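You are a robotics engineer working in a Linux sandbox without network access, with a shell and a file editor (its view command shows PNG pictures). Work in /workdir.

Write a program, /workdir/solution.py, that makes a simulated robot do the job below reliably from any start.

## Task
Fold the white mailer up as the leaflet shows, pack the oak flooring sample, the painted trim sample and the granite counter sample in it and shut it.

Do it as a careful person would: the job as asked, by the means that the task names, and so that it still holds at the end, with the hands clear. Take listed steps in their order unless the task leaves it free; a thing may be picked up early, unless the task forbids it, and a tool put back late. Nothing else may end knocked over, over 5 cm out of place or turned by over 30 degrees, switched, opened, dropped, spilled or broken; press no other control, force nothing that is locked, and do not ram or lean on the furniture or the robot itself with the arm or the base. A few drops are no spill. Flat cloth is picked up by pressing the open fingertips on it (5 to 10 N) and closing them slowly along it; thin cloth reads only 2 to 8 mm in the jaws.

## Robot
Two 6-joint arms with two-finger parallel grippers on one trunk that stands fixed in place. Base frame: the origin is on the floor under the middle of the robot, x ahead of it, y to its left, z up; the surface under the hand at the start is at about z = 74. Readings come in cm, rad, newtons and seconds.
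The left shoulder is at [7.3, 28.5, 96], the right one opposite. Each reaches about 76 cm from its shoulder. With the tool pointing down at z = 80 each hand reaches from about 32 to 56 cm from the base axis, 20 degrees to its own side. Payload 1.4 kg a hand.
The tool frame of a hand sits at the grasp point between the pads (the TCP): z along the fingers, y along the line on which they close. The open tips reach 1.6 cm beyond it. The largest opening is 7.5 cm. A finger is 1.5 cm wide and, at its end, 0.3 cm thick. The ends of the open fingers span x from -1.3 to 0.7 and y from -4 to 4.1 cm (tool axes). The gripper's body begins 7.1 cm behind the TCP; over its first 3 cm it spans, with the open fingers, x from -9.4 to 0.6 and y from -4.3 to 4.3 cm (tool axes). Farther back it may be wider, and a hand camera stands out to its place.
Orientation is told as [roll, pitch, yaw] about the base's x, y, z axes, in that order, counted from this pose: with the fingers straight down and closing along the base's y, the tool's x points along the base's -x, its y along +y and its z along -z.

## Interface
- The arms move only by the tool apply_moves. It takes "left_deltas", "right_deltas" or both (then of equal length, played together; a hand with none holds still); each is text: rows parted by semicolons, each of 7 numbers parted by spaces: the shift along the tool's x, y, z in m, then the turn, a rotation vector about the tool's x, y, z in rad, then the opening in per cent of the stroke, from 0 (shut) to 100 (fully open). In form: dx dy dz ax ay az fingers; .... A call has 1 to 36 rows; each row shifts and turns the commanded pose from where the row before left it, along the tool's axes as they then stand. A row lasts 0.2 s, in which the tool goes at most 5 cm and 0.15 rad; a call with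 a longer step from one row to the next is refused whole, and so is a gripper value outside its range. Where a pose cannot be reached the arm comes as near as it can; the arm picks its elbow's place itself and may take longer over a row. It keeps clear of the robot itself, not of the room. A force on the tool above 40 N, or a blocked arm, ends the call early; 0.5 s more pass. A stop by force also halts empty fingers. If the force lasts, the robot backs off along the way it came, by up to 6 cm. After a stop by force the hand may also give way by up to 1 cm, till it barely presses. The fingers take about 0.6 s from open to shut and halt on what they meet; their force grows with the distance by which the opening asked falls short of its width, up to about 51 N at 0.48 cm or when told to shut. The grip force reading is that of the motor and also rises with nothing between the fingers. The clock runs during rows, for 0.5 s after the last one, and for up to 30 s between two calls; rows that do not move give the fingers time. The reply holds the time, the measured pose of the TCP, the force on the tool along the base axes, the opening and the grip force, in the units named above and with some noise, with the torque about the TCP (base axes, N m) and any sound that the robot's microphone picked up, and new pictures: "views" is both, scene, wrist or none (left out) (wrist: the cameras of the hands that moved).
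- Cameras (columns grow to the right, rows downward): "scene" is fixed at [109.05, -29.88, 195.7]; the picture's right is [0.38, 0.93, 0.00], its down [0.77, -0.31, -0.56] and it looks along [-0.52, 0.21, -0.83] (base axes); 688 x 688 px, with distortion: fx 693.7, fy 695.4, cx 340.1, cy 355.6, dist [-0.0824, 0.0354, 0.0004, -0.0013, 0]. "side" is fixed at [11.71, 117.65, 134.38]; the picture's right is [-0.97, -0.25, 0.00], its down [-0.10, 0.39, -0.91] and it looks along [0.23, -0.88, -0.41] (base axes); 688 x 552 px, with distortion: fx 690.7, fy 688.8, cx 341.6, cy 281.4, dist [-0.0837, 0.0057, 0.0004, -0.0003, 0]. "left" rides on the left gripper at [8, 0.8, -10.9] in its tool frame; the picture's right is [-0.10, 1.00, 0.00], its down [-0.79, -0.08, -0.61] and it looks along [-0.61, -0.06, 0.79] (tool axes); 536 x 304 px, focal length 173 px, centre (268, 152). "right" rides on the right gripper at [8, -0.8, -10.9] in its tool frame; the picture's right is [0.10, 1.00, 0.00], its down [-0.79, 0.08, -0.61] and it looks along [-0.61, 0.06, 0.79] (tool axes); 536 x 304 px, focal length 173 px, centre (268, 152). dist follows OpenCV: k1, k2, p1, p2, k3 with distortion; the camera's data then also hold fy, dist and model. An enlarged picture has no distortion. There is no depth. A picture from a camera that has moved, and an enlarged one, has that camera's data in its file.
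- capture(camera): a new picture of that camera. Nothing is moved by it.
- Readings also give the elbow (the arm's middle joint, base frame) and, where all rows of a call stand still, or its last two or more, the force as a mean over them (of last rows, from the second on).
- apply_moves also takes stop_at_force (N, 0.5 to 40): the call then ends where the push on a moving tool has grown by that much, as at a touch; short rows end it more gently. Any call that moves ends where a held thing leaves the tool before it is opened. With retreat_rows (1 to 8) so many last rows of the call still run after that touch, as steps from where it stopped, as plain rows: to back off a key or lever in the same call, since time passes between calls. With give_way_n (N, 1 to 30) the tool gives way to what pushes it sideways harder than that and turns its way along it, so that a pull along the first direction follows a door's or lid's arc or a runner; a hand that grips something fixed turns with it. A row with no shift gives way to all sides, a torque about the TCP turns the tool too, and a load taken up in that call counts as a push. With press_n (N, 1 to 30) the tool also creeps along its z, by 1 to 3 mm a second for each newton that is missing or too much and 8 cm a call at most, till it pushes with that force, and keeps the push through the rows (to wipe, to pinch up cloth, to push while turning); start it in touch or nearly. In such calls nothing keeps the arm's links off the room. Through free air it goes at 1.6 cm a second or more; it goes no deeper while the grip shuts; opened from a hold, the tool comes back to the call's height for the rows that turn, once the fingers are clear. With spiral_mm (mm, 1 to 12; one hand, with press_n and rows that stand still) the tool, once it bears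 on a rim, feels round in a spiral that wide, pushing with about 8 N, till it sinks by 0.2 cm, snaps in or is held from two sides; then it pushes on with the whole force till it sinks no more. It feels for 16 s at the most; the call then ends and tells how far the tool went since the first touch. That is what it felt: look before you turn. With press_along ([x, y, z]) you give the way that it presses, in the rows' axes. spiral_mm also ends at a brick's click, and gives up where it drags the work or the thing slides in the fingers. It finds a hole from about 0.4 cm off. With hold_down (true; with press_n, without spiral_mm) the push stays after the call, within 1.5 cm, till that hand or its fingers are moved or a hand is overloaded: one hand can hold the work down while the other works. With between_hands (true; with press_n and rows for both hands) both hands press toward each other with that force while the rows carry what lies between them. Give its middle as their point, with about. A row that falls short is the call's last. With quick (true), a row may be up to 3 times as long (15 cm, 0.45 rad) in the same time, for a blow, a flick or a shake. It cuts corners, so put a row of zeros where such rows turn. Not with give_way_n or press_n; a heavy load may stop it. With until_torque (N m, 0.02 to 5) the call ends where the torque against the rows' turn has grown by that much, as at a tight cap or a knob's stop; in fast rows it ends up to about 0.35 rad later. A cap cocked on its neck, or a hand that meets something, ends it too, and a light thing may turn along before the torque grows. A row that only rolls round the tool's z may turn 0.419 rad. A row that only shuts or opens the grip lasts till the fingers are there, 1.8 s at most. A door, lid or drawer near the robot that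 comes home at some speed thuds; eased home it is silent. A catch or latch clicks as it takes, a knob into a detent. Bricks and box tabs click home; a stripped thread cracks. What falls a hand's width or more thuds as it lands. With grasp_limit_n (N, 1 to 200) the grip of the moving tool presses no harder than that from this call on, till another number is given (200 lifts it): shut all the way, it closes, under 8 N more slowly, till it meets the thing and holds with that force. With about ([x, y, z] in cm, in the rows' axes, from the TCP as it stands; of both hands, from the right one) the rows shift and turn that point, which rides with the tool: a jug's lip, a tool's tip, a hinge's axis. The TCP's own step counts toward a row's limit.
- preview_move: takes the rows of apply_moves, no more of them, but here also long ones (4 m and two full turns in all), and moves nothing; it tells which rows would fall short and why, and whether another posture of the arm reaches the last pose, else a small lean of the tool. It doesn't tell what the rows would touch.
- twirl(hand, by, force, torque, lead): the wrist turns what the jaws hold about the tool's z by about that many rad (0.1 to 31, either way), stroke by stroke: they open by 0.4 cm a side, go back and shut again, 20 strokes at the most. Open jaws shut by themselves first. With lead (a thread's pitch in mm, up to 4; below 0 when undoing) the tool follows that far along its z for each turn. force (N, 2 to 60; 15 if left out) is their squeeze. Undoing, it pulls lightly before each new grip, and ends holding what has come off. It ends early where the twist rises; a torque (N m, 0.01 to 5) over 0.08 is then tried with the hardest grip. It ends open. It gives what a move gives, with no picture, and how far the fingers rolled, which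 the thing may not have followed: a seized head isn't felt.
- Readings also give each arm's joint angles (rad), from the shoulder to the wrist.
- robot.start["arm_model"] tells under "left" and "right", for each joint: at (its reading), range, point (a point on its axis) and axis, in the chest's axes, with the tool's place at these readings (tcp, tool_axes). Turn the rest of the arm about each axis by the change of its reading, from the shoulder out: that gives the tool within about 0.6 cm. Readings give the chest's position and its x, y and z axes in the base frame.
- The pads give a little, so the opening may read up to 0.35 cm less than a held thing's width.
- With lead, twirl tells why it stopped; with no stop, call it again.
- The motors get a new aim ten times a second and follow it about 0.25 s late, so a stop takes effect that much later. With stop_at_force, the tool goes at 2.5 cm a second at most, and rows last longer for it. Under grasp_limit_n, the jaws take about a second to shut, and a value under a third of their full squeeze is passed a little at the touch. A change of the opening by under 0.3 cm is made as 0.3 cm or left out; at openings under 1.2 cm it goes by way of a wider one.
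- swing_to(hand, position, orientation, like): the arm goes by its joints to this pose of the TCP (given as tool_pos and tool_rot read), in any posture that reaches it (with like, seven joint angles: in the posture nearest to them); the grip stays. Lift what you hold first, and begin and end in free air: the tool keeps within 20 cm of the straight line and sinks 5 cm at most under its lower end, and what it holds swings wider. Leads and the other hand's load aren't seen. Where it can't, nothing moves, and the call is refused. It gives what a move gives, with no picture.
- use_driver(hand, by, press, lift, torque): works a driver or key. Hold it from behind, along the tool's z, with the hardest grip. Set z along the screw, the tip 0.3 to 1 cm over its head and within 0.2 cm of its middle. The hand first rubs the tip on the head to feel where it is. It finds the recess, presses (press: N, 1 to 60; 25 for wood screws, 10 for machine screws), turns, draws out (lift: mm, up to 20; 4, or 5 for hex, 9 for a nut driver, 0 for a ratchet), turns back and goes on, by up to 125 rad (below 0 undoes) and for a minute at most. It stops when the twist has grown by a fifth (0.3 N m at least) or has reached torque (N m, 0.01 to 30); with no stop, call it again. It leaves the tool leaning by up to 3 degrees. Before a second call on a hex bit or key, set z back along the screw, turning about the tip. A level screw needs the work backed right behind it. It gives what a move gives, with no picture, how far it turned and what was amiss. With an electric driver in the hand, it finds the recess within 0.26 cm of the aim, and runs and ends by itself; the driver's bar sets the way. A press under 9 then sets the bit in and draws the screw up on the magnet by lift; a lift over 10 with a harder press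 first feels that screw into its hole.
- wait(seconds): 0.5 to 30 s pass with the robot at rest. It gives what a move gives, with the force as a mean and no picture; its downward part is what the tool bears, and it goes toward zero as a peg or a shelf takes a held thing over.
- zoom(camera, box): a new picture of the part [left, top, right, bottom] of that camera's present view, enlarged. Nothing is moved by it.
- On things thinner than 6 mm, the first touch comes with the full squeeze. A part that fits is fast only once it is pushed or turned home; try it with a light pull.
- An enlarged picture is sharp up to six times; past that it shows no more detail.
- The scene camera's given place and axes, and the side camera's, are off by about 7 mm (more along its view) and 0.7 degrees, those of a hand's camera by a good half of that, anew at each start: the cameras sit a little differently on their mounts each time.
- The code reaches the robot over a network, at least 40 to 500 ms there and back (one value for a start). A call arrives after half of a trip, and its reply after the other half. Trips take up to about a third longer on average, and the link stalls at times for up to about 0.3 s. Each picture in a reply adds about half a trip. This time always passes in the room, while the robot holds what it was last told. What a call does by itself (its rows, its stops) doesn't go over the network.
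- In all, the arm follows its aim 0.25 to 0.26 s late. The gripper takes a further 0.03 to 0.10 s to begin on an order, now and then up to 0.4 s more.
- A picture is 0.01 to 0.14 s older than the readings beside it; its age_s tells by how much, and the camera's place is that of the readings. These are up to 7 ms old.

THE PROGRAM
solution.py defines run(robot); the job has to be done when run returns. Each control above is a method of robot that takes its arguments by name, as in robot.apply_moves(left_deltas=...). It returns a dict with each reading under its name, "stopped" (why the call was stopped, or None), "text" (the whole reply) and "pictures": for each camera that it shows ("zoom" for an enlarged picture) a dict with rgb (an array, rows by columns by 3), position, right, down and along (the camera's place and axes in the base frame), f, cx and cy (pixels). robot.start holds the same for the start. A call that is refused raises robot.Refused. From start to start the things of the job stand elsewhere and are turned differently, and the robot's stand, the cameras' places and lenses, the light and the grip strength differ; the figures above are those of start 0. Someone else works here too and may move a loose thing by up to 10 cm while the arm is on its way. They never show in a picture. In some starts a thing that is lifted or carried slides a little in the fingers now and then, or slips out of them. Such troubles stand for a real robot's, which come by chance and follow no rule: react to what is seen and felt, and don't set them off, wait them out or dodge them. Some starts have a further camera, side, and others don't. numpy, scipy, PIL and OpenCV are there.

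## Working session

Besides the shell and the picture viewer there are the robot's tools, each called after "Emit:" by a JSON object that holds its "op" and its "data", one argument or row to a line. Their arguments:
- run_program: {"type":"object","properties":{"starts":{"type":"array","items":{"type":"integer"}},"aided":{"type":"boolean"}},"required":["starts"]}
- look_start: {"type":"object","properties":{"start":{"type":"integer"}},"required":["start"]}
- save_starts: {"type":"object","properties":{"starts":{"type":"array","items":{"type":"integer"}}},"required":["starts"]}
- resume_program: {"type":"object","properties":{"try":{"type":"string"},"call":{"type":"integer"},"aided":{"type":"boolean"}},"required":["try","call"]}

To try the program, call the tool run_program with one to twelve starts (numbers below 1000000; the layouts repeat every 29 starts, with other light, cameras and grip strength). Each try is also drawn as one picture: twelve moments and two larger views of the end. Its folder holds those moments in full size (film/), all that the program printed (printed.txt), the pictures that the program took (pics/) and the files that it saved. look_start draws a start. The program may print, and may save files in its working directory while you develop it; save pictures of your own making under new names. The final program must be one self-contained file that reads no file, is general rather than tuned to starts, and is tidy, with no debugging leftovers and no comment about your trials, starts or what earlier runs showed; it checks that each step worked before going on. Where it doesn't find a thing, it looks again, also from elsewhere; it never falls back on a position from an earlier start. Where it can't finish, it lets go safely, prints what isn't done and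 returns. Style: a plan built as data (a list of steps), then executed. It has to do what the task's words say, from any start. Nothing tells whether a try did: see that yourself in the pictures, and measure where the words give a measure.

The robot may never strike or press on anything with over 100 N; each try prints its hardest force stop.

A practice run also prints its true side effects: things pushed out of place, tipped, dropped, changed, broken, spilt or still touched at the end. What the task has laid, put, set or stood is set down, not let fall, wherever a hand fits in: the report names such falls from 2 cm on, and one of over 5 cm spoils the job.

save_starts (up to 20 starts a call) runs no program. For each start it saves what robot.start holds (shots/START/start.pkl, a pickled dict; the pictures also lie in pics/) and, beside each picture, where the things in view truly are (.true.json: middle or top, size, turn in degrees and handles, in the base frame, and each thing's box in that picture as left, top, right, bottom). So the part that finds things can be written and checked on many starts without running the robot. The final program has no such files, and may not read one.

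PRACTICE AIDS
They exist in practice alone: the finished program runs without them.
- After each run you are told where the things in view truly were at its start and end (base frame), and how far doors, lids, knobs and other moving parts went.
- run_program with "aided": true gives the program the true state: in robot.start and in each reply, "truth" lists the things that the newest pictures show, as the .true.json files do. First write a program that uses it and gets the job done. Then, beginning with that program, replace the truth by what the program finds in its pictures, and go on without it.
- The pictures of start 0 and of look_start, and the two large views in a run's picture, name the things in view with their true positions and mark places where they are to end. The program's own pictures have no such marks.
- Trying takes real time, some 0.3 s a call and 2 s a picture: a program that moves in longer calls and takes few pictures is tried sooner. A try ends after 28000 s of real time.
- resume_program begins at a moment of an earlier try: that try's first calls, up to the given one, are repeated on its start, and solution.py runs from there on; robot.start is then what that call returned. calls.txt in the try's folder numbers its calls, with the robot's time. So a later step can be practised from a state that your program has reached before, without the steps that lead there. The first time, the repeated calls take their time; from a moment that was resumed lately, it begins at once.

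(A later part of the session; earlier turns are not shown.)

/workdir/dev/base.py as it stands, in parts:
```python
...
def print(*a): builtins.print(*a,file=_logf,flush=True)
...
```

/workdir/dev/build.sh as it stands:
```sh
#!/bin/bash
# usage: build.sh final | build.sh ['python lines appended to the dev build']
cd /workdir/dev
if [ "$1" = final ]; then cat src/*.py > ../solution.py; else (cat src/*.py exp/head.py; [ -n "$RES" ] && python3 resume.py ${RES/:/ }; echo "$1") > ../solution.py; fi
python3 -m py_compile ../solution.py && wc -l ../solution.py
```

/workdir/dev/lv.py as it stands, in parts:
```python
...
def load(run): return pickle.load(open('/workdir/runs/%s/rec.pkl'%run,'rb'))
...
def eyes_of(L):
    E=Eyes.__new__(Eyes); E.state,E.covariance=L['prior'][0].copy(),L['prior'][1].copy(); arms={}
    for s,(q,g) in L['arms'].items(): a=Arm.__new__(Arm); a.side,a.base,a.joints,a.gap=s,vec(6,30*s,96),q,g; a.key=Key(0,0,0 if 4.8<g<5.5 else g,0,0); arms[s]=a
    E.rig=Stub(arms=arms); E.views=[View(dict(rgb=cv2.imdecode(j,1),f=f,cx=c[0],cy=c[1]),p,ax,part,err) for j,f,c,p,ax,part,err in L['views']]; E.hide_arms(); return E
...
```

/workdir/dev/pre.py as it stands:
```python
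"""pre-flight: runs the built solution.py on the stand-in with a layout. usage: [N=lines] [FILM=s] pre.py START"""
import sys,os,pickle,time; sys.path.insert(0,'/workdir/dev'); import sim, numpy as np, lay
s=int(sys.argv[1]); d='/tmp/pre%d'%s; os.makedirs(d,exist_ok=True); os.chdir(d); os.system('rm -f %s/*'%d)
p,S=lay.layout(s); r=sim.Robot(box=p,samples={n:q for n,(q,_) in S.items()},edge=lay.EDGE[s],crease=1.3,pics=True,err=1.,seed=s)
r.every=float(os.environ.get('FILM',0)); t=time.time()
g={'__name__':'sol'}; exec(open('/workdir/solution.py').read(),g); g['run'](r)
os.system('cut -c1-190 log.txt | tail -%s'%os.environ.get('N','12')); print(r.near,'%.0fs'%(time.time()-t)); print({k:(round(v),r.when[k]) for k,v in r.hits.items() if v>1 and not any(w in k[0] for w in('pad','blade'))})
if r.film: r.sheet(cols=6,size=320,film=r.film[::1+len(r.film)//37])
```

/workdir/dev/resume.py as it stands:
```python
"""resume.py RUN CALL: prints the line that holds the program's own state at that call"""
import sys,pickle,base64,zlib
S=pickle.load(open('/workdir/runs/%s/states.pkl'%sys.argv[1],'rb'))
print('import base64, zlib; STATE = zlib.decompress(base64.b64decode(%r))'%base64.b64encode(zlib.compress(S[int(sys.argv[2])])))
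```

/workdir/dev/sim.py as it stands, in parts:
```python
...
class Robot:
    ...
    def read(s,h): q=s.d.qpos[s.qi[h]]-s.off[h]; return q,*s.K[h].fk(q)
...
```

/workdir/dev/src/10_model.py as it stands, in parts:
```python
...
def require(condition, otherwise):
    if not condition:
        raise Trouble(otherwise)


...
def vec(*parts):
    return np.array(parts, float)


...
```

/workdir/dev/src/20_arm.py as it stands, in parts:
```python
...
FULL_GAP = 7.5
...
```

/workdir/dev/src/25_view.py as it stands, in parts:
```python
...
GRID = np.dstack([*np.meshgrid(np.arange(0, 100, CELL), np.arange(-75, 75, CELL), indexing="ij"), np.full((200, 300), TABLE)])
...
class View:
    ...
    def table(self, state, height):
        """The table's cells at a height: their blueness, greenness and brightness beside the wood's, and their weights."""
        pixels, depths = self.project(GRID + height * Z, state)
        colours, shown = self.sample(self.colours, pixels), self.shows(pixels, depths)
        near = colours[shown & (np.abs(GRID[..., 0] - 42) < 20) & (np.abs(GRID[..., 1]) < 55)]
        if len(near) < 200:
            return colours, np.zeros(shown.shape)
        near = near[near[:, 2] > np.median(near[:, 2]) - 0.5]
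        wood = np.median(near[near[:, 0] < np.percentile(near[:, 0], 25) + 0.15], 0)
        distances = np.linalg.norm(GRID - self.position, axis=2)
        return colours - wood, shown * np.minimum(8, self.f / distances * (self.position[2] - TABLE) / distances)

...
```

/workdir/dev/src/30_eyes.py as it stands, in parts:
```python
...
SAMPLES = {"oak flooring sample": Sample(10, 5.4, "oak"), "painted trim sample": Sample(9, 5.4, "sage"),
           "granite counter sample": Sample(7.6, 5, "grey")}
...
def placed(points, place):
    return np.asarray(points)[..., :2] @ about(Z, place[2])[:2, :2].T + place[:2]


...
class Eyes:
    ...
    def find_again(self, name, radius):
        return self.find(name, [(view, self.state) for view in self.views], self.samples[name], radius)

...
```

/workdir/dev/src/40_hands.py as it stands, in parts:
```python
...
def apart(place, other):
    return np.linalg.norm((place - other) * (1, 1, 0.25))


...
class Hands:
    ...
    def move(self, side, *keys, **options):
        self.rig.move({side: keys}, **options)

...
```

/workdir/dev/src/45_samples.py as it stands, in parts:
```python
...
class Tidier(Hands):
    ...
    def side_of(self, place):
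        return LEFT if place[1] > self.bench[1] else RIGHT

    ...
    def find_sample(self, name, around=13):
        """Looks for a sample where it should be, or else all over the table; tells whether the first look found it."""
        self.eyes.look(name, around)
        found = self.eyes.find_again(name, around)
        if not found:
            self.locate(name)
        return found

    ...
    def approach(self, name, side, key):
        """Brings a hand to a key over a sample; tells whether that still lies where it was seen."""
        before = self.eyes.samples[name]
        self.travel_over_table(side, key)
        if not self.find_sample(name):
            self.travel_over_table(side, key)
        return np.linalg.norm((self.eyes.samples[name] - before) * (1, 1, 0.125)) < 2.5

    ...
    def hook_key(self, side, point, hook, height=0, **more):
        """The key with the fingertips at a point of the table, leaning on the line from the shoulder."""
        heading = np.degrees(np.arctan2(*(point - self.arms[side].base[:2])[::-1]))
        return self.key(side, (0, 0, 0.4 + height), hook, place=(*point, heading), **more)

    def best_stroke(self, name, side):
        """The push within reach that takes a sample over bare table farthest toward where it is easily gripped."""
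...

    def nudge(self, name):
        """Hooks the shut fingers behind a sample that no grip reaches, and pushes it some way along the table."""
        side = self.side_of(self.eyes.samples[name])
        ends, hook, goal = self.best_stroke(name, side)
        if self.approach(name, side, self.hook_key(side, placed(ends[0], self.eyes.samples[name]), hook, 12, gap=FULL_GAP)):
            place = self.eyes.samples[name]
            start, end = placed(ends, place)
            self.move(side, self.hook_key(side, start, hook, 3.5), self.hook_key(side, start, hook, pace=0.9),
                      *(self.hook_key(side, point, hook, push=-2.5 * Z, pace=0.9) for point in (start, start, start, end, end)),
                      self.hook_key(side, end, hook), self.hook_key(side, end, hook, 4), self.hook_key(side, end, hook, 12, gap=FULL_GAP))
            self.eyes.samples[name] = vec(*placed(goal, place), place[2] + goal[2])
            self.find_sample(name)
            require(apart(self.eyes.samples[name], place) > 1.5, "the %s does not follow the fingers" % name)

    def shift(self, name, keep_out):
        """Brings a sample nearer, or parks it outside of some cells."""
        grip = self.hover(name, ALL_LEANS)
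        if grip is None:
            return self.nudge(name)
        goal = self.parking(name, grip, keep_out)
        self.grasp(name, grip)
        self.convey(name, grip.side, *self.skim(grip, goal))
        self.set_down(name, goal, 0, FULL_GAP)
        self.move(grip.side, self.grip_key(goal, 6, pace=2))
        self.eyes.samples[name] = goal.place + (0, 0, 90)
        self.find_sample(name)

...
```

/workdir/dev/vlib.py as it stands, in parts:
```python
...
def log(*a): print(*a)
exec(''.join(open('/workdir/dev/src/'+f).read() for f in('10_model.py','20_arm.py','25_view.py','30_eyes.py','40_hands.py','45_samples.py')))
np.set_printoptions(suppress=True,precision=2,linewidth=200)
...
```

View /workdir/pics/m.png

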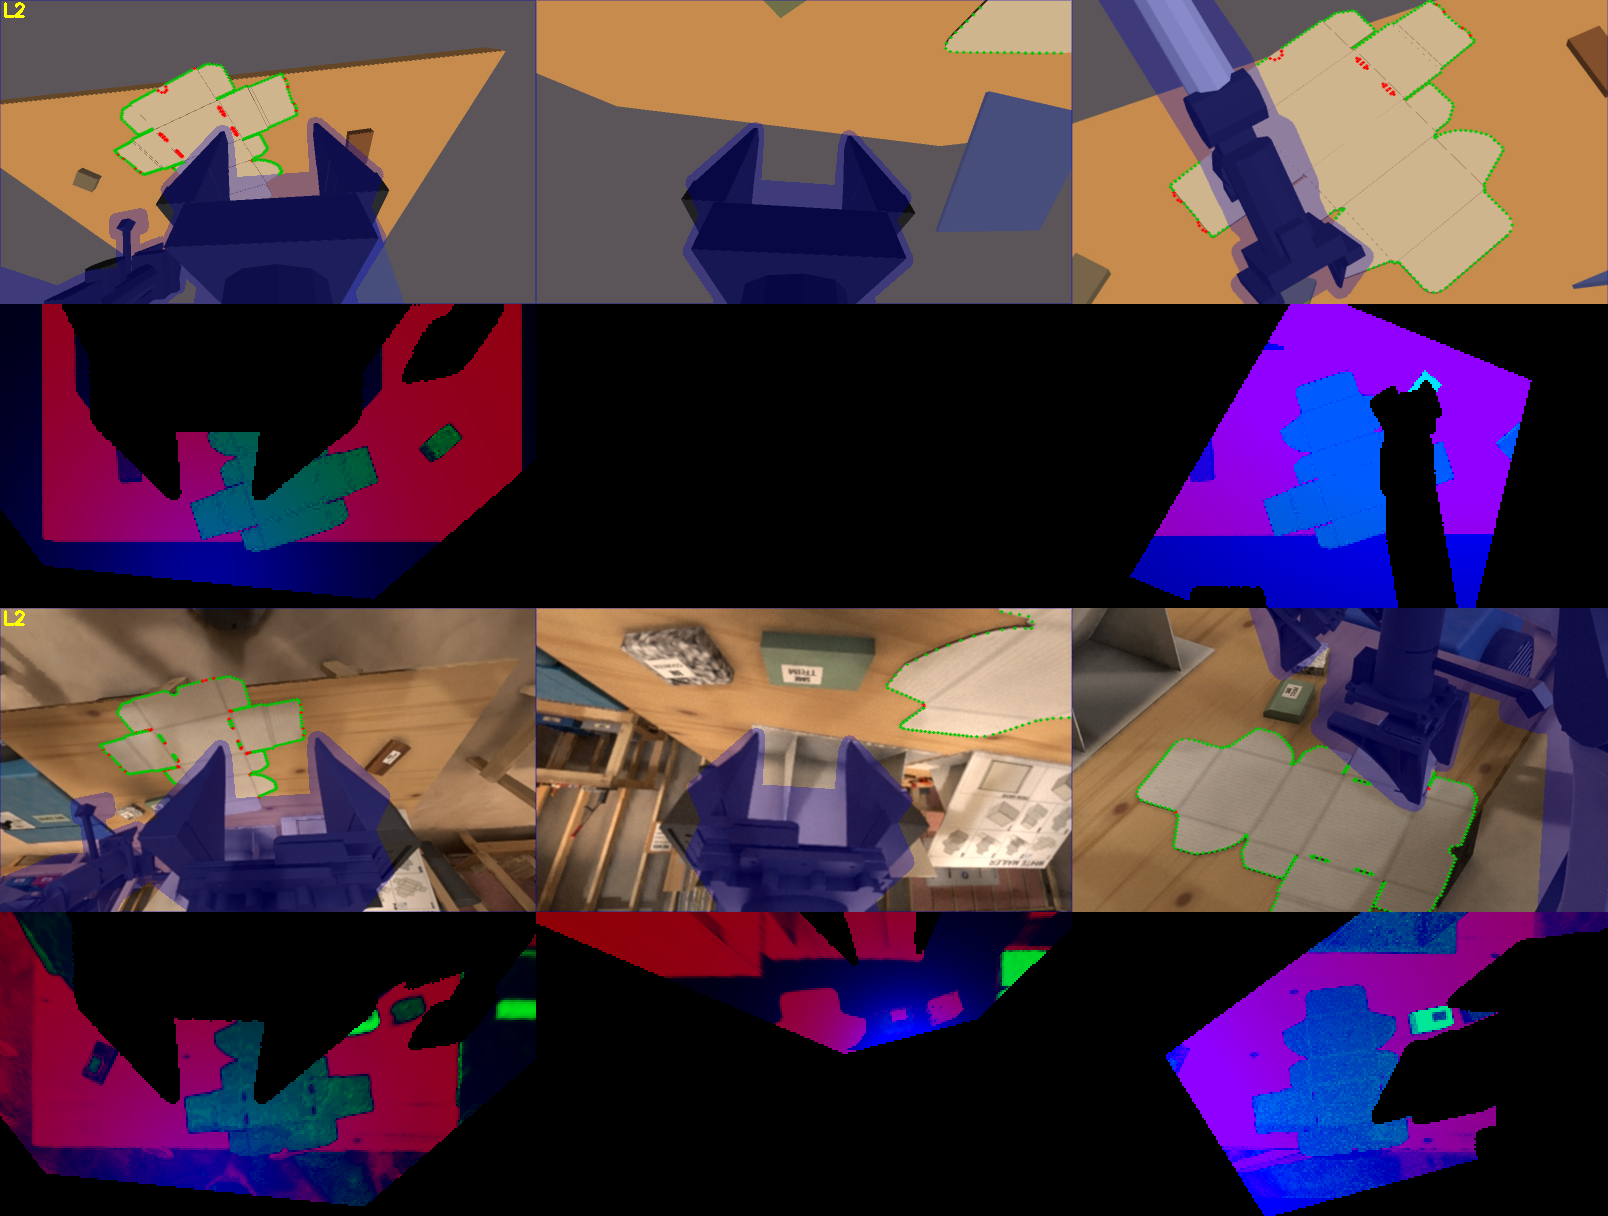

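```bash
cd /workdir/dev; python3 - <<'EOF'
def sub(f,a,b,n=1):
    s=open('src/'+f).read(); assert s.count(a)>=1,(f,a); assert n==0 or s.count(a)==n,(f,a,s.count(a)); open('src/'+f,'w').write(s.replace(a,b))
def between(f,a,b,new):
    s=open('src/'+f).read(); i=s.index(a); j=s.index(b,i); open('src/'+f,'w').write(s[:i]+new+s[j:])
sub('25_view.py',"(np.abs(GRID[..., 0] - 42) < 20)","(np.abs(GRID[..., 0] - 47) < 25)")
sub('25_view.py',"if len(near) < 200:","if len(near) < 500:")
S='45_samples.py'
between(S,"    def nudge(","    def shift(",'''    def nudge(self, name):
        """Hooks the shut fingers behind a sample that no grip reaches, and pushes it some way along the table."""
        def key(point, height=0, **more):
            return self.hook_key(side, point, hook, height, **more)

        def drawn_back(point):
            high = key(point, 2, gap=FULL_GAP)
            return high._replace(position=high.position - 8 * high.turn[:, 2])

        side = self.side_of(self.eyes.samples[name])
        ends, hook, goal = self.best_stroke(name, side)
        if self.approach(name, side, drawn_back(placed(ends[0], self.eyes.samples[name]))):
            place = self.eyes.samples[name]
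            start, end = placed(ends, place)
            self.move(side, key(start, 3.5), key(start, pace=0.9),
                      *(key(point, push=-2.5 * Z, pace=0.9) for point in (start, start, start, end, end)),
                      key(end), key(end, 4), drawn_back(end))
            self.eyes.samples[name] = vec(*placed(goal, place), place[2] + goal[2])
            self.find_sample(name)
            require(apart(self.eyes.samples[name], place) > 1.5, "the %s does not follow the fingers" % name)

''')
EOF
cat > ft.py <<'EOF'
"""re-runs the sample finder on recorded looks"""
from lv import *
E2=[];miss=0
for d in sorted(glob.glob('/workdir/runs/%s*'%sys.argv[1])):
    run=d.split('/')[-1]; rec,looks=load(run); T={}
    for i,L in enumerate(looks):
        if not L['tag'].startswith(('find_sample','survey')): continue
        for _,_,r in rec[:L['call']+1]:
            for t in r.get('truth') or []:
                if 'sample' in t['name']: T[t['name']]=vec(*t['centre'],t['yaw'])
        lines=open(d+'/log.txt').read().split('\n'); k=[n for n,l in enumerate(lines) if l.startswith('  L%d '%i)][0]
        if 'find ' not in lines[k+1] or L['tag'].startswith('survey'): continue
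        name=[n for n in SAMPLES if n[:5] in lines[k+1]][0]
        E=eyes_of(L); E.state=L['state']; E.samples={n:p[[0,1,3]] for n,p in T.items() if abs(p[2]-74.8)<.3}
        if name not in E.samples: continue
        tr=E.samples[name].copy(); ok=E.find_again(name,13); e=E.samples[name]-tr
        E2.append(e)
        if not ok or np.abs(e*(1,1,.25)).max()>1.4: print(run,i,name[:5],ok,e,'|',lines[k+1][-26:])
print(len(E2),np.std(E2,0))
EOF
python3 ft.py '03[89]'; ./build.sh 'STOP="lay out"'; (N=200 python3 pre.py 12 > /tmp/p12.txt 2>&1 &) ; N=200 python3 pre.py 11 > /tmp/p11.txt 2>&1; grep -hE "TROUBLE|find|Trace|Error|END|tuck=|lw=|^\{" /tmp/p12.txt /tmp/p11.txt | grep -v "  L" | cut -c1-170 | head -70
```

```text
038_start0 47 oak f True [ 1.7 -0.5 -2. ] | 9 78. ] d [ 1.7 -0.5 -2. ]
038_start11 63 paint True [-0.25 -1.8  -1.  ] |  110. ] d [-0.2 -1.8 -1. ]
038_start14 50 paint True [-0.55 -1.5  -1.  ] |    0. ] d [-0.5 -1.5 -1. ]
038_start3 54 paint True [-1.7 -0.5 -3. ] |   90. ] d [-1.7 -0.5 -3. ]
039_start1 6 paint True [-1.5 -0.3  0. ] |  165. ] d [-1.5 -0.3  0. ]
039_start1 51 paint True [-1.55 -0.7  -1.  ] |    0. ] d [-1.5 -0.7 -1. ]
039_start15 59 oak f True [-1.74  1.   -1.57] | 6 88. ] d [-1.8  1.1  0. ]
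039_start20 6 paint True [-0.2  0.6  7. ] |   52. ] d [-0.2  0.6  7. ]
039_start20 12 paint True [0.  0.6 7.5] | 3.5  52.5] d [0.  0.6 7.5]
039_start23 43 oak f True [ 0.2  -1.47  0.67] |  116.7] d [ 0.2 -1.5  0.7]
039_start23 45 paint True [-1.57 -1.37 -0.73] |  146.7] d [-1.7 -1.3 -1.3]
039_start23 47 grani True [-1.37 -1.47 -0.5 ] |  132.5] d [-1.4 -1.5 -0.5]
039_start9 7 grani True [-0.4 -0.4 -7. ] |  100.7] d [-0.5 -0.4 -6.3]
039_start9 53 grani True [-0.2 -2.2 -2. ] |  105. ] d [-0.3 -2.  -2. ]
108 [0.7  0.63 2.45]
1904 ../solution.py
== find the mailer and the samples call 0 t0
     find oak f [ 57.  37. 155.] d [-0.6  0.  -1. ]
     find paint [ 72.  -24.  117.5] d [-0.6  0.2  0.5]
     find grani [ 46.  -35.3 106.7] d [-0.4  0.3 -1.3]
     find paint [ 72.2 -24.2 119.4] d [-0.3 -0.1  2.4]
     find paint [ 67. -28. 130.] d [ 0.   0.2 -2.9]
     find paint [ 67. -28. 130.] d [ 0.   0.2 -2.9]
     find paint [ 60.5 -29.5 117.5] d [-0.1  0.  -0.8]
END t27 calls 24
{} 13s
{}
```

```bash
cd /workdir/dev; sleep 5; grep -hE "TROUBLE|find|Trace|Error|END|^\{" /tmp/p12.txt | grep -v "  L" | cut -c1-170; ./build.sh 'TRIES=5'; rm -rf ../bak/src_041; cp -r src ../bak/src_041
```

```text
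== find the mailer and the samples call 0 t0
     find oak f [50.5 34.4  5. ] d [-0.2 -0.   1. ]
     find paint [ 67.7 -20.5 141.7] d [-0.   0.3  0.7]
     find grani [ 55.5 -44.  132.5] d [0.2 0.1 1.5]
     find paint [ 67.5 -20.7 143.3] d [-0.2  0.1  2.3]
     find paint [ 62.  -24.  127.5] d [ 0.1  0.  -4.1]
     find paint [ 61.9 -23.7 131.4] d [-0.   0.3 -0.1]
     find paint [ 47.8 -35.5   0. ] d [-0.1  0.1  0.3]
END t34 calls 30
{} 14s
{}
1904 ../solution.py
```

Emit:
{"op": "run_program", "data": {
  "starts": [2,4,6,7,8,11,12,13,17,20,22,26],
  "aided": true
}}

```text
start 2: the program ran to its end; ended at 638 s after 356 calls; force stops 0; side effects: none; picture: runs/040_start2/film.png
truly, at the start (base frame, cm): white mailer middle [28.7, -6.6, 74.1], turned -86.0 degrees; oak flooring sample middle [36.5, 26.0, 74.8], turned -110.0 degrees; white mailer inside top [29.1, -6.6, 74.3], turned -86.0 degrees; painted trim sample middle [53.7, -32.1, 74.8], turned 125.0 degrees; granite counter sample middle [46.9, -44.0, 74.8], turned -121.0 degrees; white mailer left outer wall middle [27.8, 6.3, 74.1], turned to -0.0 degrees (shut 90.0, open 0.0); white mailer left front ear middle [19.1, 4.2, 74.1], turned to -0.0 degrees (shut 90.0, open 0.0); white mailer left wall top middle [27.5, 10.2, 74.1], turned to 0.0 degrees (shut 90.0, open 0.0); white mailer left back ear middle [36.7, 5.4, 74.1], turned to 0.0 degrees (shut 90.0, open 0.0); white mailer front wall middle [19.8, -7.2, 74.1], turned to 0.0 degrees (shut 90.0, open 0.0); white mailer left inner wall middle [27.3, 14.0, 74.1], turned to 0.0 degrees (shut 90.0, open 0.0); white mailer back wall middle [37.6, -6.0, 74.1], turned to -0.0 degrees (shut 90.0, open 0.0); white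 mailer left lid wing middle [45.6, 5.4, 74.1], turned to 0.0 degrees (shut 90.0, open 0.0); white mailer right inner wall middle [30.1, -27.2, 74.1], turned to 0.0 degrees (shut 90.0, open 0.0); white mailer right wall top middle [29.8, -23.3, 74.1], turned to 0.0 degrees (shut 90.0, open 0.0); white mailer lid middle [46.4, -5.4, 74.1], turned to -0.0 degrees (shut 90.0, open 0.0)
truly, at the end (base frame, cm): white mailer middle [37.5, -4.4, 74.1], turned -93.0 degrees; oak flooring sample middle [37.9, -3.9, 75.1], turned 88.0 degrees; white mailer inside top [37.9, -4.4, 74.3], turned -93.0 degrees; painted trim sample middle [38.5, -4.4, 76.7], turned -95.0 degrees; granite counter sample middle [37.9, -4.3, 78.3], turned -94.0 degrees; white mailer left wall top middle [38.0, 4.6, 81.3], turned to 89.1 degrees (shut 90.0, open 0.0); white mailer left front ear middle [35.0, 4.8, 77.6], turned to 89.5 degrees (shut 90.0, open 0.0); white mailer right wall top middle [37.0, -13.4, 81.3], turned to 88.9 degrees (shut 90.0, open 0.0); white mailer left outer wall middle [38.0, 4.9, 77.7], turned to 89.6 degrees (shut 90.0, open 0.0); white mailer right front ear middle [33.9, -13.2, 77.6], turned to 89.5 degrees (shut 90.0, open 0.0); white mailer right outer wall middle [36.9, -13.8, 77.7], turned to 89.6 degrees (shut 90.0, open 0.0); white mailer left inner wall middle [38.0, 4.2, 77.8], turned to 90.3 degrees (shut 90.0, open 0.0); white mailer left lid wing middle [38.1, 3.3, 78.4], turned to 100.2 degrees (shut 90.0, open 0.0); white mailer right inner wall middle [37.0, -13.0, 77.8], turned to 90.5 degrees (shut 90.0, open 0.0); white mailer left back ear middle [40.9, 4.4, 77.5], turned to 89.5 degrees (shut 90.0, open 0.0); white mailer right back ear middle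 [39.9, -13.6, 77.5], turned to 89.5 degrees (shut 90.0, open 0.0)
truly, parts that move: white mailer left outer wall turns from 90 (shut) to 0 (open) degrees: -0 at the start, -0 to 90.4 on the way, 89.6 at the end; white mailer left front ear turns from 90 (shut) to 0 (open) degrees: -0 at the start, -72.8 to 90.8 on the way, 89.5 at the end; white mailer left wall top turns from 90 (shut) to 0 (open) degrees: 0 at the start, 0 to 90.5 on the way, 89.1 at the end; white mailer left back ear turns from 90 (shut) to 0 (open) degrees: 0 at the start, 0 to 92.4 on the way, 89.5 at the end; white mailer front wall turns from 90 (shut) to 0 (open) degrees: 0 at the start, 0 to 159.6 on the way, 89.3 at the end; white mailer left inner wall turns from 90 (shut) to 0 (open) degrees: 0 at the start, 0 to 111.4 on the way, 90.3 at the end; white mailer back wall turns from 90 (shut) to 0 (open) degrees: -0 at the start, -0 to 91.4 on the way, 91.1 at the end; white mailer left lid wing turns from 90 (shut) to 0 (open) degrees: 0 at the start, -2.5 to 172 on the way, 100.2 at the end
The mailer is folded, packed and shut.

start 4: the program ran to its end; ended at 460 s after 347 calls; force stops 0; side effects: none; picture: runs/040_start4/film.png
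truly, at the start (base frame, cm): white mailer middle [31.4, -7.4, 74.1], turned -97.0 degrees; oak flooring sample middle [32.7, 26.5, 74.8], turned -154.0 degrees; white mailer inside top [31.8, -7.4, 74.3], turned -97.0 degrees; painted trim sample middle [50.1, -46.2, 74.8], turned -136.0 degrees; granite counter sample middle [27.5, -42.5, 74.8], turned 122.0 degrees; white mailer left front ear middle [24.0, 5.0, 74.1], turned to -0.0 degrees (shut 90.0, open 0.0); white mailer front wall middle [22.5, -6.3, 74.1], turned to 0.0 degrees (shut 90.0, open 0.0); white mailer left outer wall middle [32.9, 5.4, 74.1], turned to -0.0 degrees (shut 90.0, open 0.0); white mailer left wall top middle [33.4, 9.3, 74.1], turned to 0.0 degrees (shut 90.0, open 0.0); white mailer left back ear middle [41.5, 2.9, 74.1], turned to 0.0 degrees (shut 90.0, open 0.0); white mailer back wall middle [40.3, -8.5, 74.1], turned to -0.0 degrees (shut 90.0, open 0.0); white mailer left inner wall middle [33.9, 13.1, 74.1], turned to 0.0 degrees (shut 90.0, open 0.0); white mailer right front ear middle [21.3, -17.7, 74.1], turned to -0.0 degrees (shut 90.0, open 0.0); white mailer right outer wall middle [29.9, -20.2, 74.1], turned to -0.0 degrees (shut 90.0, open 0.0); white mailer right inner wall middle [28.9, -27.9, 74.1], turned to 0.0 degrees (shut 90.0, open 0.0); white mailer right wall top middle [29.4, -24.1, 74.1], turned to 0.0 degrees (shut 90.0, open 0.0)
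truly, at the end (base frame, cm): white mailer middle [37.1, -5.3, 74.1], turned -89.0 degrees; oak flooring sample middle [38.1, -4.7, 75.1], turned 91.0 degrees; white mailer inside top [37.5, -5.3, 74.3], turned -89.0 degrees; painted trim sample middle [37.6, -6.1, 76.7], turned -90.0 degrees; granite counter sample middle [37.9, -5.9, 78.3], turned -87.0 degrees; white mailer left wall top middle [37.0, 3.8, 81.3], turned to 86.6 degrees (shut 90.0, open 0.0); white mailer right wall top middle [37.3, -14.3, 81.3], turned to 88.8 degrees (shut 90.0, open 0.0); white mailer left front ear middle [33.9, 3.7, 77.6], turned to 89.5 degrees (shut 90.0, open 0.0); white mailer left outer wall middle [37.0, 4.1, 77.7], turned to 89.6 degrees (shut 90.0, open 0.0); white mailer right outer wall middle [37.3, -14.6, 77.7], turned to 89.6 degrees (shut 90.0, open 0.0); white mailer left inner wall middle [37.0, 3.4, 77.8], turned to 92.8 degrees (shut 90.0, open 0.0); white mailer right inner wall middle [37.3, -13.9, 77.8], turned to 90.6 degrees (shut 90.0, open 0.0); white mailer left lid wing middle [37.2, 2.5, 78.4], turned to 99.2 degrees (shut 90.0, open 0.0); white mailer left back ear middle [39.9, 3.8, 77.5], turned to 89.5 degrees (shut 90.0, open 0.0); white mailer right lid wing middle [37.4, -12.9, 78.5], turned to 103.2 degrees (shut 90.0, open 0.0); white mailer right back ear middle [40.2, -14.2, 77.5], turned to 89.5 degrees (shut 90.0, open 0.0)
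truly, parts that move: white mailer left front ear turns from 90 (shut) to 0 (open) degrees: -0 at the start, -74 to 90.1 on the way, 89.5 at the end; white mailer front wall turns from 90 (shut) to 0 (open) degrees: 0 at the start, 0 to 160.1 on the way, 89.3 at the end; white mailer left outer wall turns from 90 (shut) to 0 (open) degrees: -0 at the start, -0 to 90.4 on the way, 89.6 at the end; white mailer left wall top turns from 90 (shut) to 0 (open) degrees: 0 at the start, 0 to 87.9 on the way, 86.6 at the end; white mailer left back ear turns from 90 (shut) to 0 (open) degrees: 0 at the start, 0 to 90.4 on the way, 89.5 at the end; white mailer back wall turns from 90 (shut) to 0 (open) degrees: -0 at the start, -0.1 to 91.1 on the way, 91.1 at the end; white mailer left inner wall turns from 90 (shut) to 0 (open) degrees: 0 at the start, 0 to 132.9 on the way, 92.8 at the end; white mailer right front ear turns from 90 (shut) to 0 (open) degrees: -0 at the start, -74 to 90 on the way, 89.5 at the end
The mailer is folded, packed and shut.

start 6: the program ran to its end; ended at 553 s after 347 calls; force stops 0; side effects: none; picture: runs/040_start6/film.png
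truly, at the start (base frame, cm): white mailer middle [46.6, -1.5, 74.1], turned -125.0 degrees; oak flooring sample middle [53.6, 33.5, 74.8], turned -72.0 degrees; white mailer inside top [46.9, -1.7, 74.3], turned -125.0 degrees; painted trim sample middle [53.8, -38.3, 74.8], turned 93.0 degrees; granite counter sample middle [33.0, -34.3, 74.8], turned -163.0 degrees; white mailer front wall middle [39.3, 3.6, 74.1], turned to 0.0 degrees (shut 90.0, open 0.0); white mailer right inner wall middle [34.9, -18.4, 74.1], turned to 0.0 degrees (shut 90.0, open 0.0); white mailer right front ear middle [32.9, -5.8, 74.1], turned to -0.0 degrees (shut 90.0, open 0.0); white mailer left front ear middle [45.9, 12.9, 74.1], turned to -0.0 degrees (shut 90.0, open 0.0); white mailer right wall top middle [37.0, -15.3, 74.1], turned to 0.0 degrees (shut 90.0, open 0.0); white mailer right outer wall middle [39.3, -12.1, 74.1], turned to -0.0 degrees (shut 90.0, open 0.0); white mailer right back ear middle [47.4, -15.9, 74.1], turned to 0.0 degrees (shut 90.0, open 0.0); white mailer left outer wall middle [54.0, 9.1, 74.1], turned to -0.0 degrees (shut 90.0, open 0.0); white mailer left wall top middle [56.2, 12.3, 74.1], turned to 0.0 degrees (shut 90.0, open 0.0); white mailer back wall middle [54.0, -6.6, 74.1], turned to -0.0 degrees (shut 90.0, open 0.0); white mailer right lid wing middle [55.0, -20.5, 74.1], turned to 0.0 degrees (shut 90.0, open 0.0)
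truly, at the end (base frame, cm): white mailer middle [38.8, -0.1, 74.1], turned -93.0 degrees; oak flooring sample middle [39.4, 0.7, 75.1], turned -95.0 degrees; white mailer inside top [39.2, -0.1, 74.3], turned -93.0 degrees; painted trim sample middle [38.8, -0.1, 76.7], turned -94.0 degrees; granite counter sample middle [39.1, -0.2, 78.3], turned -93.0 degrees; white mailer left wall top middle [39.2, 8.9, 81.3], turned to 89.2 degrees (shut 90.0, open 0.0); white mailer right wall top middle [38.4, -9.1, 81.3], turned to 88.3 degrees (shut 90.0, open 0.0); white mailer left front ear middle [36.2, 9.1, 77.6], turned to 89.5 degrees (shut 90.0, open 0.0); white mailer right front ear middle [35.4, -8.9, 77.6], turned to 89.5 degrees (shut 90.0, open 0.0); white mailer left outer wall middle [39.2, 9.3, 77.7], turned to 89.6 degrees (shut 90.0, open 0.0); white mailer right outer wall middle [38.4, -9.4, 77.7], turned to 89.6 degrees (shut 90.0, open 0.0); white mailer left inner wall middle [39.2, 8.5, 77.8], turned to 90.3 degrees (shut 90.0, open 0.0); white mailer right inner wall middle [38.4, -8.7, 77.8], turned to 91.1 degrees (shut 90.0, open 0.0); white mailer left lid wing middle [39.4, 7.6, 78.4], turned to 99.9 degrees (shut 90.0, open 0.0); white mailer right lid wing middle [38.6, -7.7, 78.5], turned to 103.1 degrees (shut 90.0, open 0.0); white mailer right back ear middle [41.3, -9.2, 77.5], turned to 89.5 degrees (shut 90.0, open 0.0)
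truly, parts that move: white mailer front wall turns from 90 (shut) to 0 (open) degrees: 0 at the start, 0 to 159.5 on the way, 89.3 at the end; white mailer right inner wall turns from 90 (shut) to 0 (open) degrees: 0 at the start, 0 to 128.5 on the way, 91.1 at the end; white mailer right front ear turns from 90 (shut) to 0 (open) degrees: -0 at the start, -72.1 to 90 on the way, 89.5 at the end; white mailer left front ear turns from 90 (shut) to 0 (open) degrees: -0 at the start, -72.1 to 90 on the way, 89.5 at the end; white mailer right wall top turns from 90 (shut) to 0 (open) degrees: 0 at the start, 0 to 89.7 on the way, 88.3 at the end; white mailer right outer wall turns from 90 (shut) to 0 (open) degrees: -0 at the start, -1.7 to 90.4 on the way, 89.6 at the end; white mailer right back ear turns from 90 (shut) to 0 (open) degrees: 0 at the start, 0 to 92.6 on the way, 89.5 at the end; white mailer left outer wall turns from 90 (shut) to 0 (open) degrees: -0 at the start, -0 to 90.4 on the way, 89.6 at the end
The mailer is folded, packed and shut.

start 7: the program ran to its end; ended at 451 s after 347 calls; force stops 0; side effects: none; picture: runs/040_start7/film.png
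truly, at the start (base frame, cm): white mailer middle [36.2, -7.3, 74.1], turned -95.0 degrees; oak flooring sample middle [52.5, 18.7, 74.8], turned -169.0 degrees; white mailer inside top [36.6, -7.4, 74.3], turned -95.0 degrees; painted trim sample middle [49.7, -33.7, 74.8], turned -134.0 degrees; granite counter sample middle [33.1, -37.6, 74.8], turned 133.0 degrees; white mailer left front ear middle [28.5, 4.8, 74.1], turned to -0.0 degrees (shut 90.0, open 0.0); white mailer front wall middle [27.3, -6.5, 74.1], turned to 0.0 degrees (shut 90.0, open 0.0); white mailer left outer wall middle [37.4, 5.5, 74.1], turned to -0.0 degrees (shut 90.0, open 0.0); white mailer right inner wall middle [34.3, -27.9, 74.1], turned to 0.0 degrees (shut 90.0, open 0.0); white mailer left wall top middle [37.8, 9.4, 74.1], turned to 0.0 degrees (shut 90.0, open 0.0); white mailer right wall top middle [34.6, -24.0, 74.1], turned to 0.0 degrees (shut 90.0, open 0.0); white mailer right outer wall middle [35.0, -20.2, 74.1], turned to -0.0 degrees (shut 90.0, open 0.0); white mailer left inner wall middle [38.2, 13.2, 74.1], turned to 0.0 degrees (shut 90.0, open 0.0); white mailer right back ear middle [43.9, -19.5, 74.1], turned to 0.0 degrees (shut 90.0, open 0.0); white mailer right front ear middle [26.4, -17.8, 74.1], turned to -0.0 degrees (shut 90.0, open 0.0); white mailer left back ear middle [46.1, 3.2, 74.1], turned to 0.0 degrees (shut 90.0, open 0.0)
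truly, at the end (base frame, cm): white mailer middle [38.3, 0.0, 74.1], turned -96.0 degrees; oak flooring sample middle [38.9, 0.1, 75.1], turned 85.0 degrees; white mailer inside top [38.7, -0.1, 74.3], turned -96.0 degrees; painted trim sample middle [38.2, -0.1, 76.7], turned -97.0 degrees; granite counter sample middle [38.5, -0.1, 78.3], turned -94.0 degrees; white mailer left wall top middle [39.2, 9.0, 81.3], turned to 88.9 degrees (shut 90.0, open 0.0); white mailer right wall top middle [37.3, -9.0, 81.3], turned to 88.5 degrees (shut 90.0, open 0.0); white mailer left front ear middle [36.2, 9.3, 77.6], turned to 89.5 degrees (shut 90.0, open 0.0); white mailer left outer wall middle [39.2, 9.3, 77.7], turned to 89.6 degrees (shut 90.0, open 0.0); white mailer right outer wall middle [37.3, -9.3, 77.7], turned to 89.6 degrees (shut 90.0, open 0.0); white mailer left inner wall middle [39.2, 8.6, 77.8], turned to 90.5 degrees (shut 90.0, open 0.0); white mailer right inner wall middle [37.4, -8.6, 77.8], turned to 90.9 degrees (shut 90.0, open 0.0); white mailer left lid wing middle [39.3, 7.7, 78.4], turned to 98.7 degrees (shut 90.0, open 0.0); white mailer right back ear middle [40.2, -9.3, 77.5], turned to 89.5 degrees (shut 90.0, open 0.0); white mailer right lid wing middle [37.7, -7.6, 78.5], turned to 103.2 degrees (shut 90.0, open 0.0); white mailer left back ear middle [42.1, 8.6, 77.5], turned to 89.5 degrees (shut 90.0, open 0.0)
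truly, parts that move: white mailer left front ear turns from 90 (shut) to 0 (open) degrees: -0 at the start, -71.1 to 90 on the way, 89.5 at the end; white mailer front wall turns from 90 (shut) to 0 (open) degrees: 0 at the start, 0 to 159.1 on the way, 89.3 at the end; white mailer left outer wall turns from 90 (shut) to 0 (open) degrees: -0 at the start, -0 to 90.4 on the way, 89.6 at the end; white mailer right inner wall turns from 90 (shut) to 0 (open) degrees: 0 at the start, 0 to 132 on the way, 90.9 at the end; white mailer left wall top turns from 90 (shut) to 0 (open) degrees: 0 at the start, 0 to 90.2 on the way, 88.9 at the end; white mailer right wall top turns from 90 (shut) to 0 (open) degrees: 0 at the start, 0 to 89.7 on the way, 88.5 at the end; white mailer right outer wall turns from 90 (shut) to 0 (open) degrees: -0 at the start, -1.8 to 90.4 on the way, 89.6 at the end; white mailer left inner wall turns from 90 (shut) to 0 (open) degrees: 0 at the start, 0 to 128.2 on the way, 90.5 at the end
The mailer is folded, packed and shut.

start 8: the program ran to its end; ended at 583 s after 381 calls; force stops 0; side effects: none; picture: runs/040_start8/film.png
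truly, at the start (base frame, cm): white mailer middle [27.7, 2.4, 74.1], turned -118.0 degrees; oak flooring sample middle [26.4, 42.6, 74.8], turned 142.0 degrees; white mailer inside top [28.1, 2.2, 74.3], turned -118.0 degrees; painted trim sample middle [42.1, -40.4, 74.8], turned -79.0 degrees; granite counter sample middle [26.7, -29.1, 74.8], turned 31.0 degrees; white mailer front wall middle [19.9, 6.6, 74.1], turned to 0.0 degrees (shut 90.0, open 0.0); white mailer left outer wall middle [33.8, 13.7, 74.1], turned to -0.0 degrees (shut 90.0, open 0.0); white mailer left front ear middle [25.3, 16.6, 74.1], turned to -0.0 degrees (shut 90.0, open 0.0); white mailer back wall middle [35.6, -1.9, 74.1], turned to -0.0 degrees (shut 90.0, open 0.0); white mailer left back ear middle [40.9, 8.3, 74.1], turned to 0.0 degrees (shut 90.0, open 0.0); white mailer left wall top middle [35.6, 17.2, 74.1], turned to 0.0 degrees (shut 90.0, open 0.0); white mailer right front ear middle [14.6, -3.6, 74.1], turned to -0.0 degrees (shut 90.0, open 0.0); white mailer right outer wall middle [21.7, -9.0, 74.1], turned to -0.0 degrees (shut 90.0, open 0.0); white mailer right back ear middle [30.1, -11.8, 74.1], turned to 0.0 degrees (shut 90.0, open 0.0); white mailer left inner wall middle [37.4, 20.5, 74.1], turned to 0.0 degrees (shut 90.0, open 0.0); white mailer right lid wing middle [38.2, -15.5, 74.1], turned to 0.0 degrees (shut 90.0, open 0.0)
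truly, at the end (base frame, cm): white mailer middle [38.8, -0.5, 74.1], turned -91.0 degrees; oak flooring sample middle [39.4, 0.1, 75.1], turned 88.0 degrees; white mailer inside top [39.2, -0.5, 74.3], turned -91.0 degrees; painted trim sample middle [39.3, -0.2, 76.7], turned 90.0 degrees; granite counter sample middle [39.3, -0.4, 78.3], turned 90.0 degrees; white mailer left wall top middle [39.0, 8.5, 81.3], turned to 89.9 degrees (shut 90.0, open 0.0); white mailer right wall top middle [38.7, -9.5, 81.3], turned to 90.0 degrees (shut 90.0, open 0.0); white mailer left front ear middle [36.0, 8.6, 77.6], turned to 89.5 degrees (shut 90.0, open 0.0); white mailer left outer wall middle [39.0, 8.9, 77.7], turned to 89.6 degrees (shut 90.0, open 0.0); white mailer right outer wall middle [38.7, -9.8, 77.7], turned to 89.6 degrees (shut 90.0, open 0.0); white mailer left inner wall middle [39.0, 8.2, 77.8], turned to 89.5 degrees (shut 90.0, open 0.0); white mailer right inner wall middle [38.7, -9.1, 77.8], turned to 89.5 degrees (shut 90.0, open 0.0); white mailer left lid wing middle [39.2, 7.3, 78.4], turned to 100.1 degrees (shut 90.0, open 0.0); white mailer right lid wing middle [38.9, -8.1, 78.5], turned to 103.2 degrees (shut 90.0, open 0.0); white mailer right back ear middle [41.6, -9.5, 77.5], turned to 89.5 degrees (shut 90.0, open 0.0); white mailer left back ear middle [42.0, 8.5, 77.5], turned to 89.5 degrees (shut 90.0, open 0.0)
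truly, parts that move: white mailer front wall turns from 90 (shut) to 0 (open) degrees: 0 at the start, 0 to 158.3 on the way, 89.3 at the end; white mailer left outer wall turns from 90 (shut) to 0 (open) degrees: -0 at the start, -0 to 90.3 on the way, 89.6 at the end; white mailer left front ear turns from 90 (shut) to 0 (open) degrees: -0 at the start, -68.4 to 90 on the way, 89.5 at the end; white mailer back wall turns from 90 (shut) to 0 (open) degrees: -0 at the start, -0.1 to 91.1 on the way, 91.1 at the end; white mailer left back ear turns from 90 (shut) to 0 (open) degrees: 0 at the start, 0 to 91.4 on the way, 89.5 at the end; white mailer left wall top turns from 90 (shut) to 0 (open) degrees: 0 at the start, 0 to 99 on the way, 89.9 at the end; white mailer right front ear turns from 90 (shut) to 0 (open) degrees: -0 at the start, -68.4 to 90.1 on the way, 89.5 at the end; white mailer right outer wall turns from 90 (shut) to 0 (open) degrees: -0 at the start, -4.1 to 90.4 on the way, 89.6 at the end
The mailer is folded, packed and shut.

start 11: the program ran to its end; ended at 518 s after 359 calls; force stops 0; side effects: none; picture: runs/040_start11/film.png
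truly, at the start (base frame, cm): white mailer middle [42.4, -3.4, 74.1], turned -101.0 degrees; oak flooring sample middle [57.6, 37.0, 74.8], turned -24.0 degrees; white mailer inside top [42.8, -3.5, 74.3], turned -101.0 degrees; painted trim sample middle [72.6, -24.2, 74.8], turned 117.0 degrees; granite counter sample middle [46.4, -35.6, 74.8], turned -72.0 degrees; white mailer left front ear middle [36.0, 9.4, 74.1], turned to -0.0 degrees (shut 90.0, open 0.0); white mailer front wall middle [33.6, -1.7, 74.1], turned to -0.0 degrees (shut 90.0, open 0.0); white mailer left outer wall middle [44.9, 9.2, 74.1], turned to -0.0 degrees (shut 90.0, open 0.0); white mailer left wall top middle [45.6, 13.0, 74.1], turned to 0.0 degrees (shut 90.0, open 0.0); white mailer left inner wall middle [46.4, 16.8, 74.1], turned to 0.0 degrees (shut 90.0, open 0.0); white mailer left back ear middle [53.2, 6.0, 74.1], turned to 0.0 degrees (shut 90.0, open 0.0); white mailer right front ear middle [31.5, -12.9, 74.1], turned to -0.0 degrees (shut 90.0, open 0.0); white mailer back wall middle [51.2, -5.2, 74.1], turned to -0.0 degrees (shut 90.0, open 0.0); white mailer right inner wall middle [38.4, -23.7, 74.1], turned to 0.0 degrees (shut 90.0, open 0.0); white mailer right outer wall middle [39.9, -16.1, 74.1], turned to -0.0 degrees (shut 90.0, open 0.0); white mailer left lid wing middle [61.9, 3.7, 74.1], turned to 0.0 degrees (shut 90.0, open 0.0)
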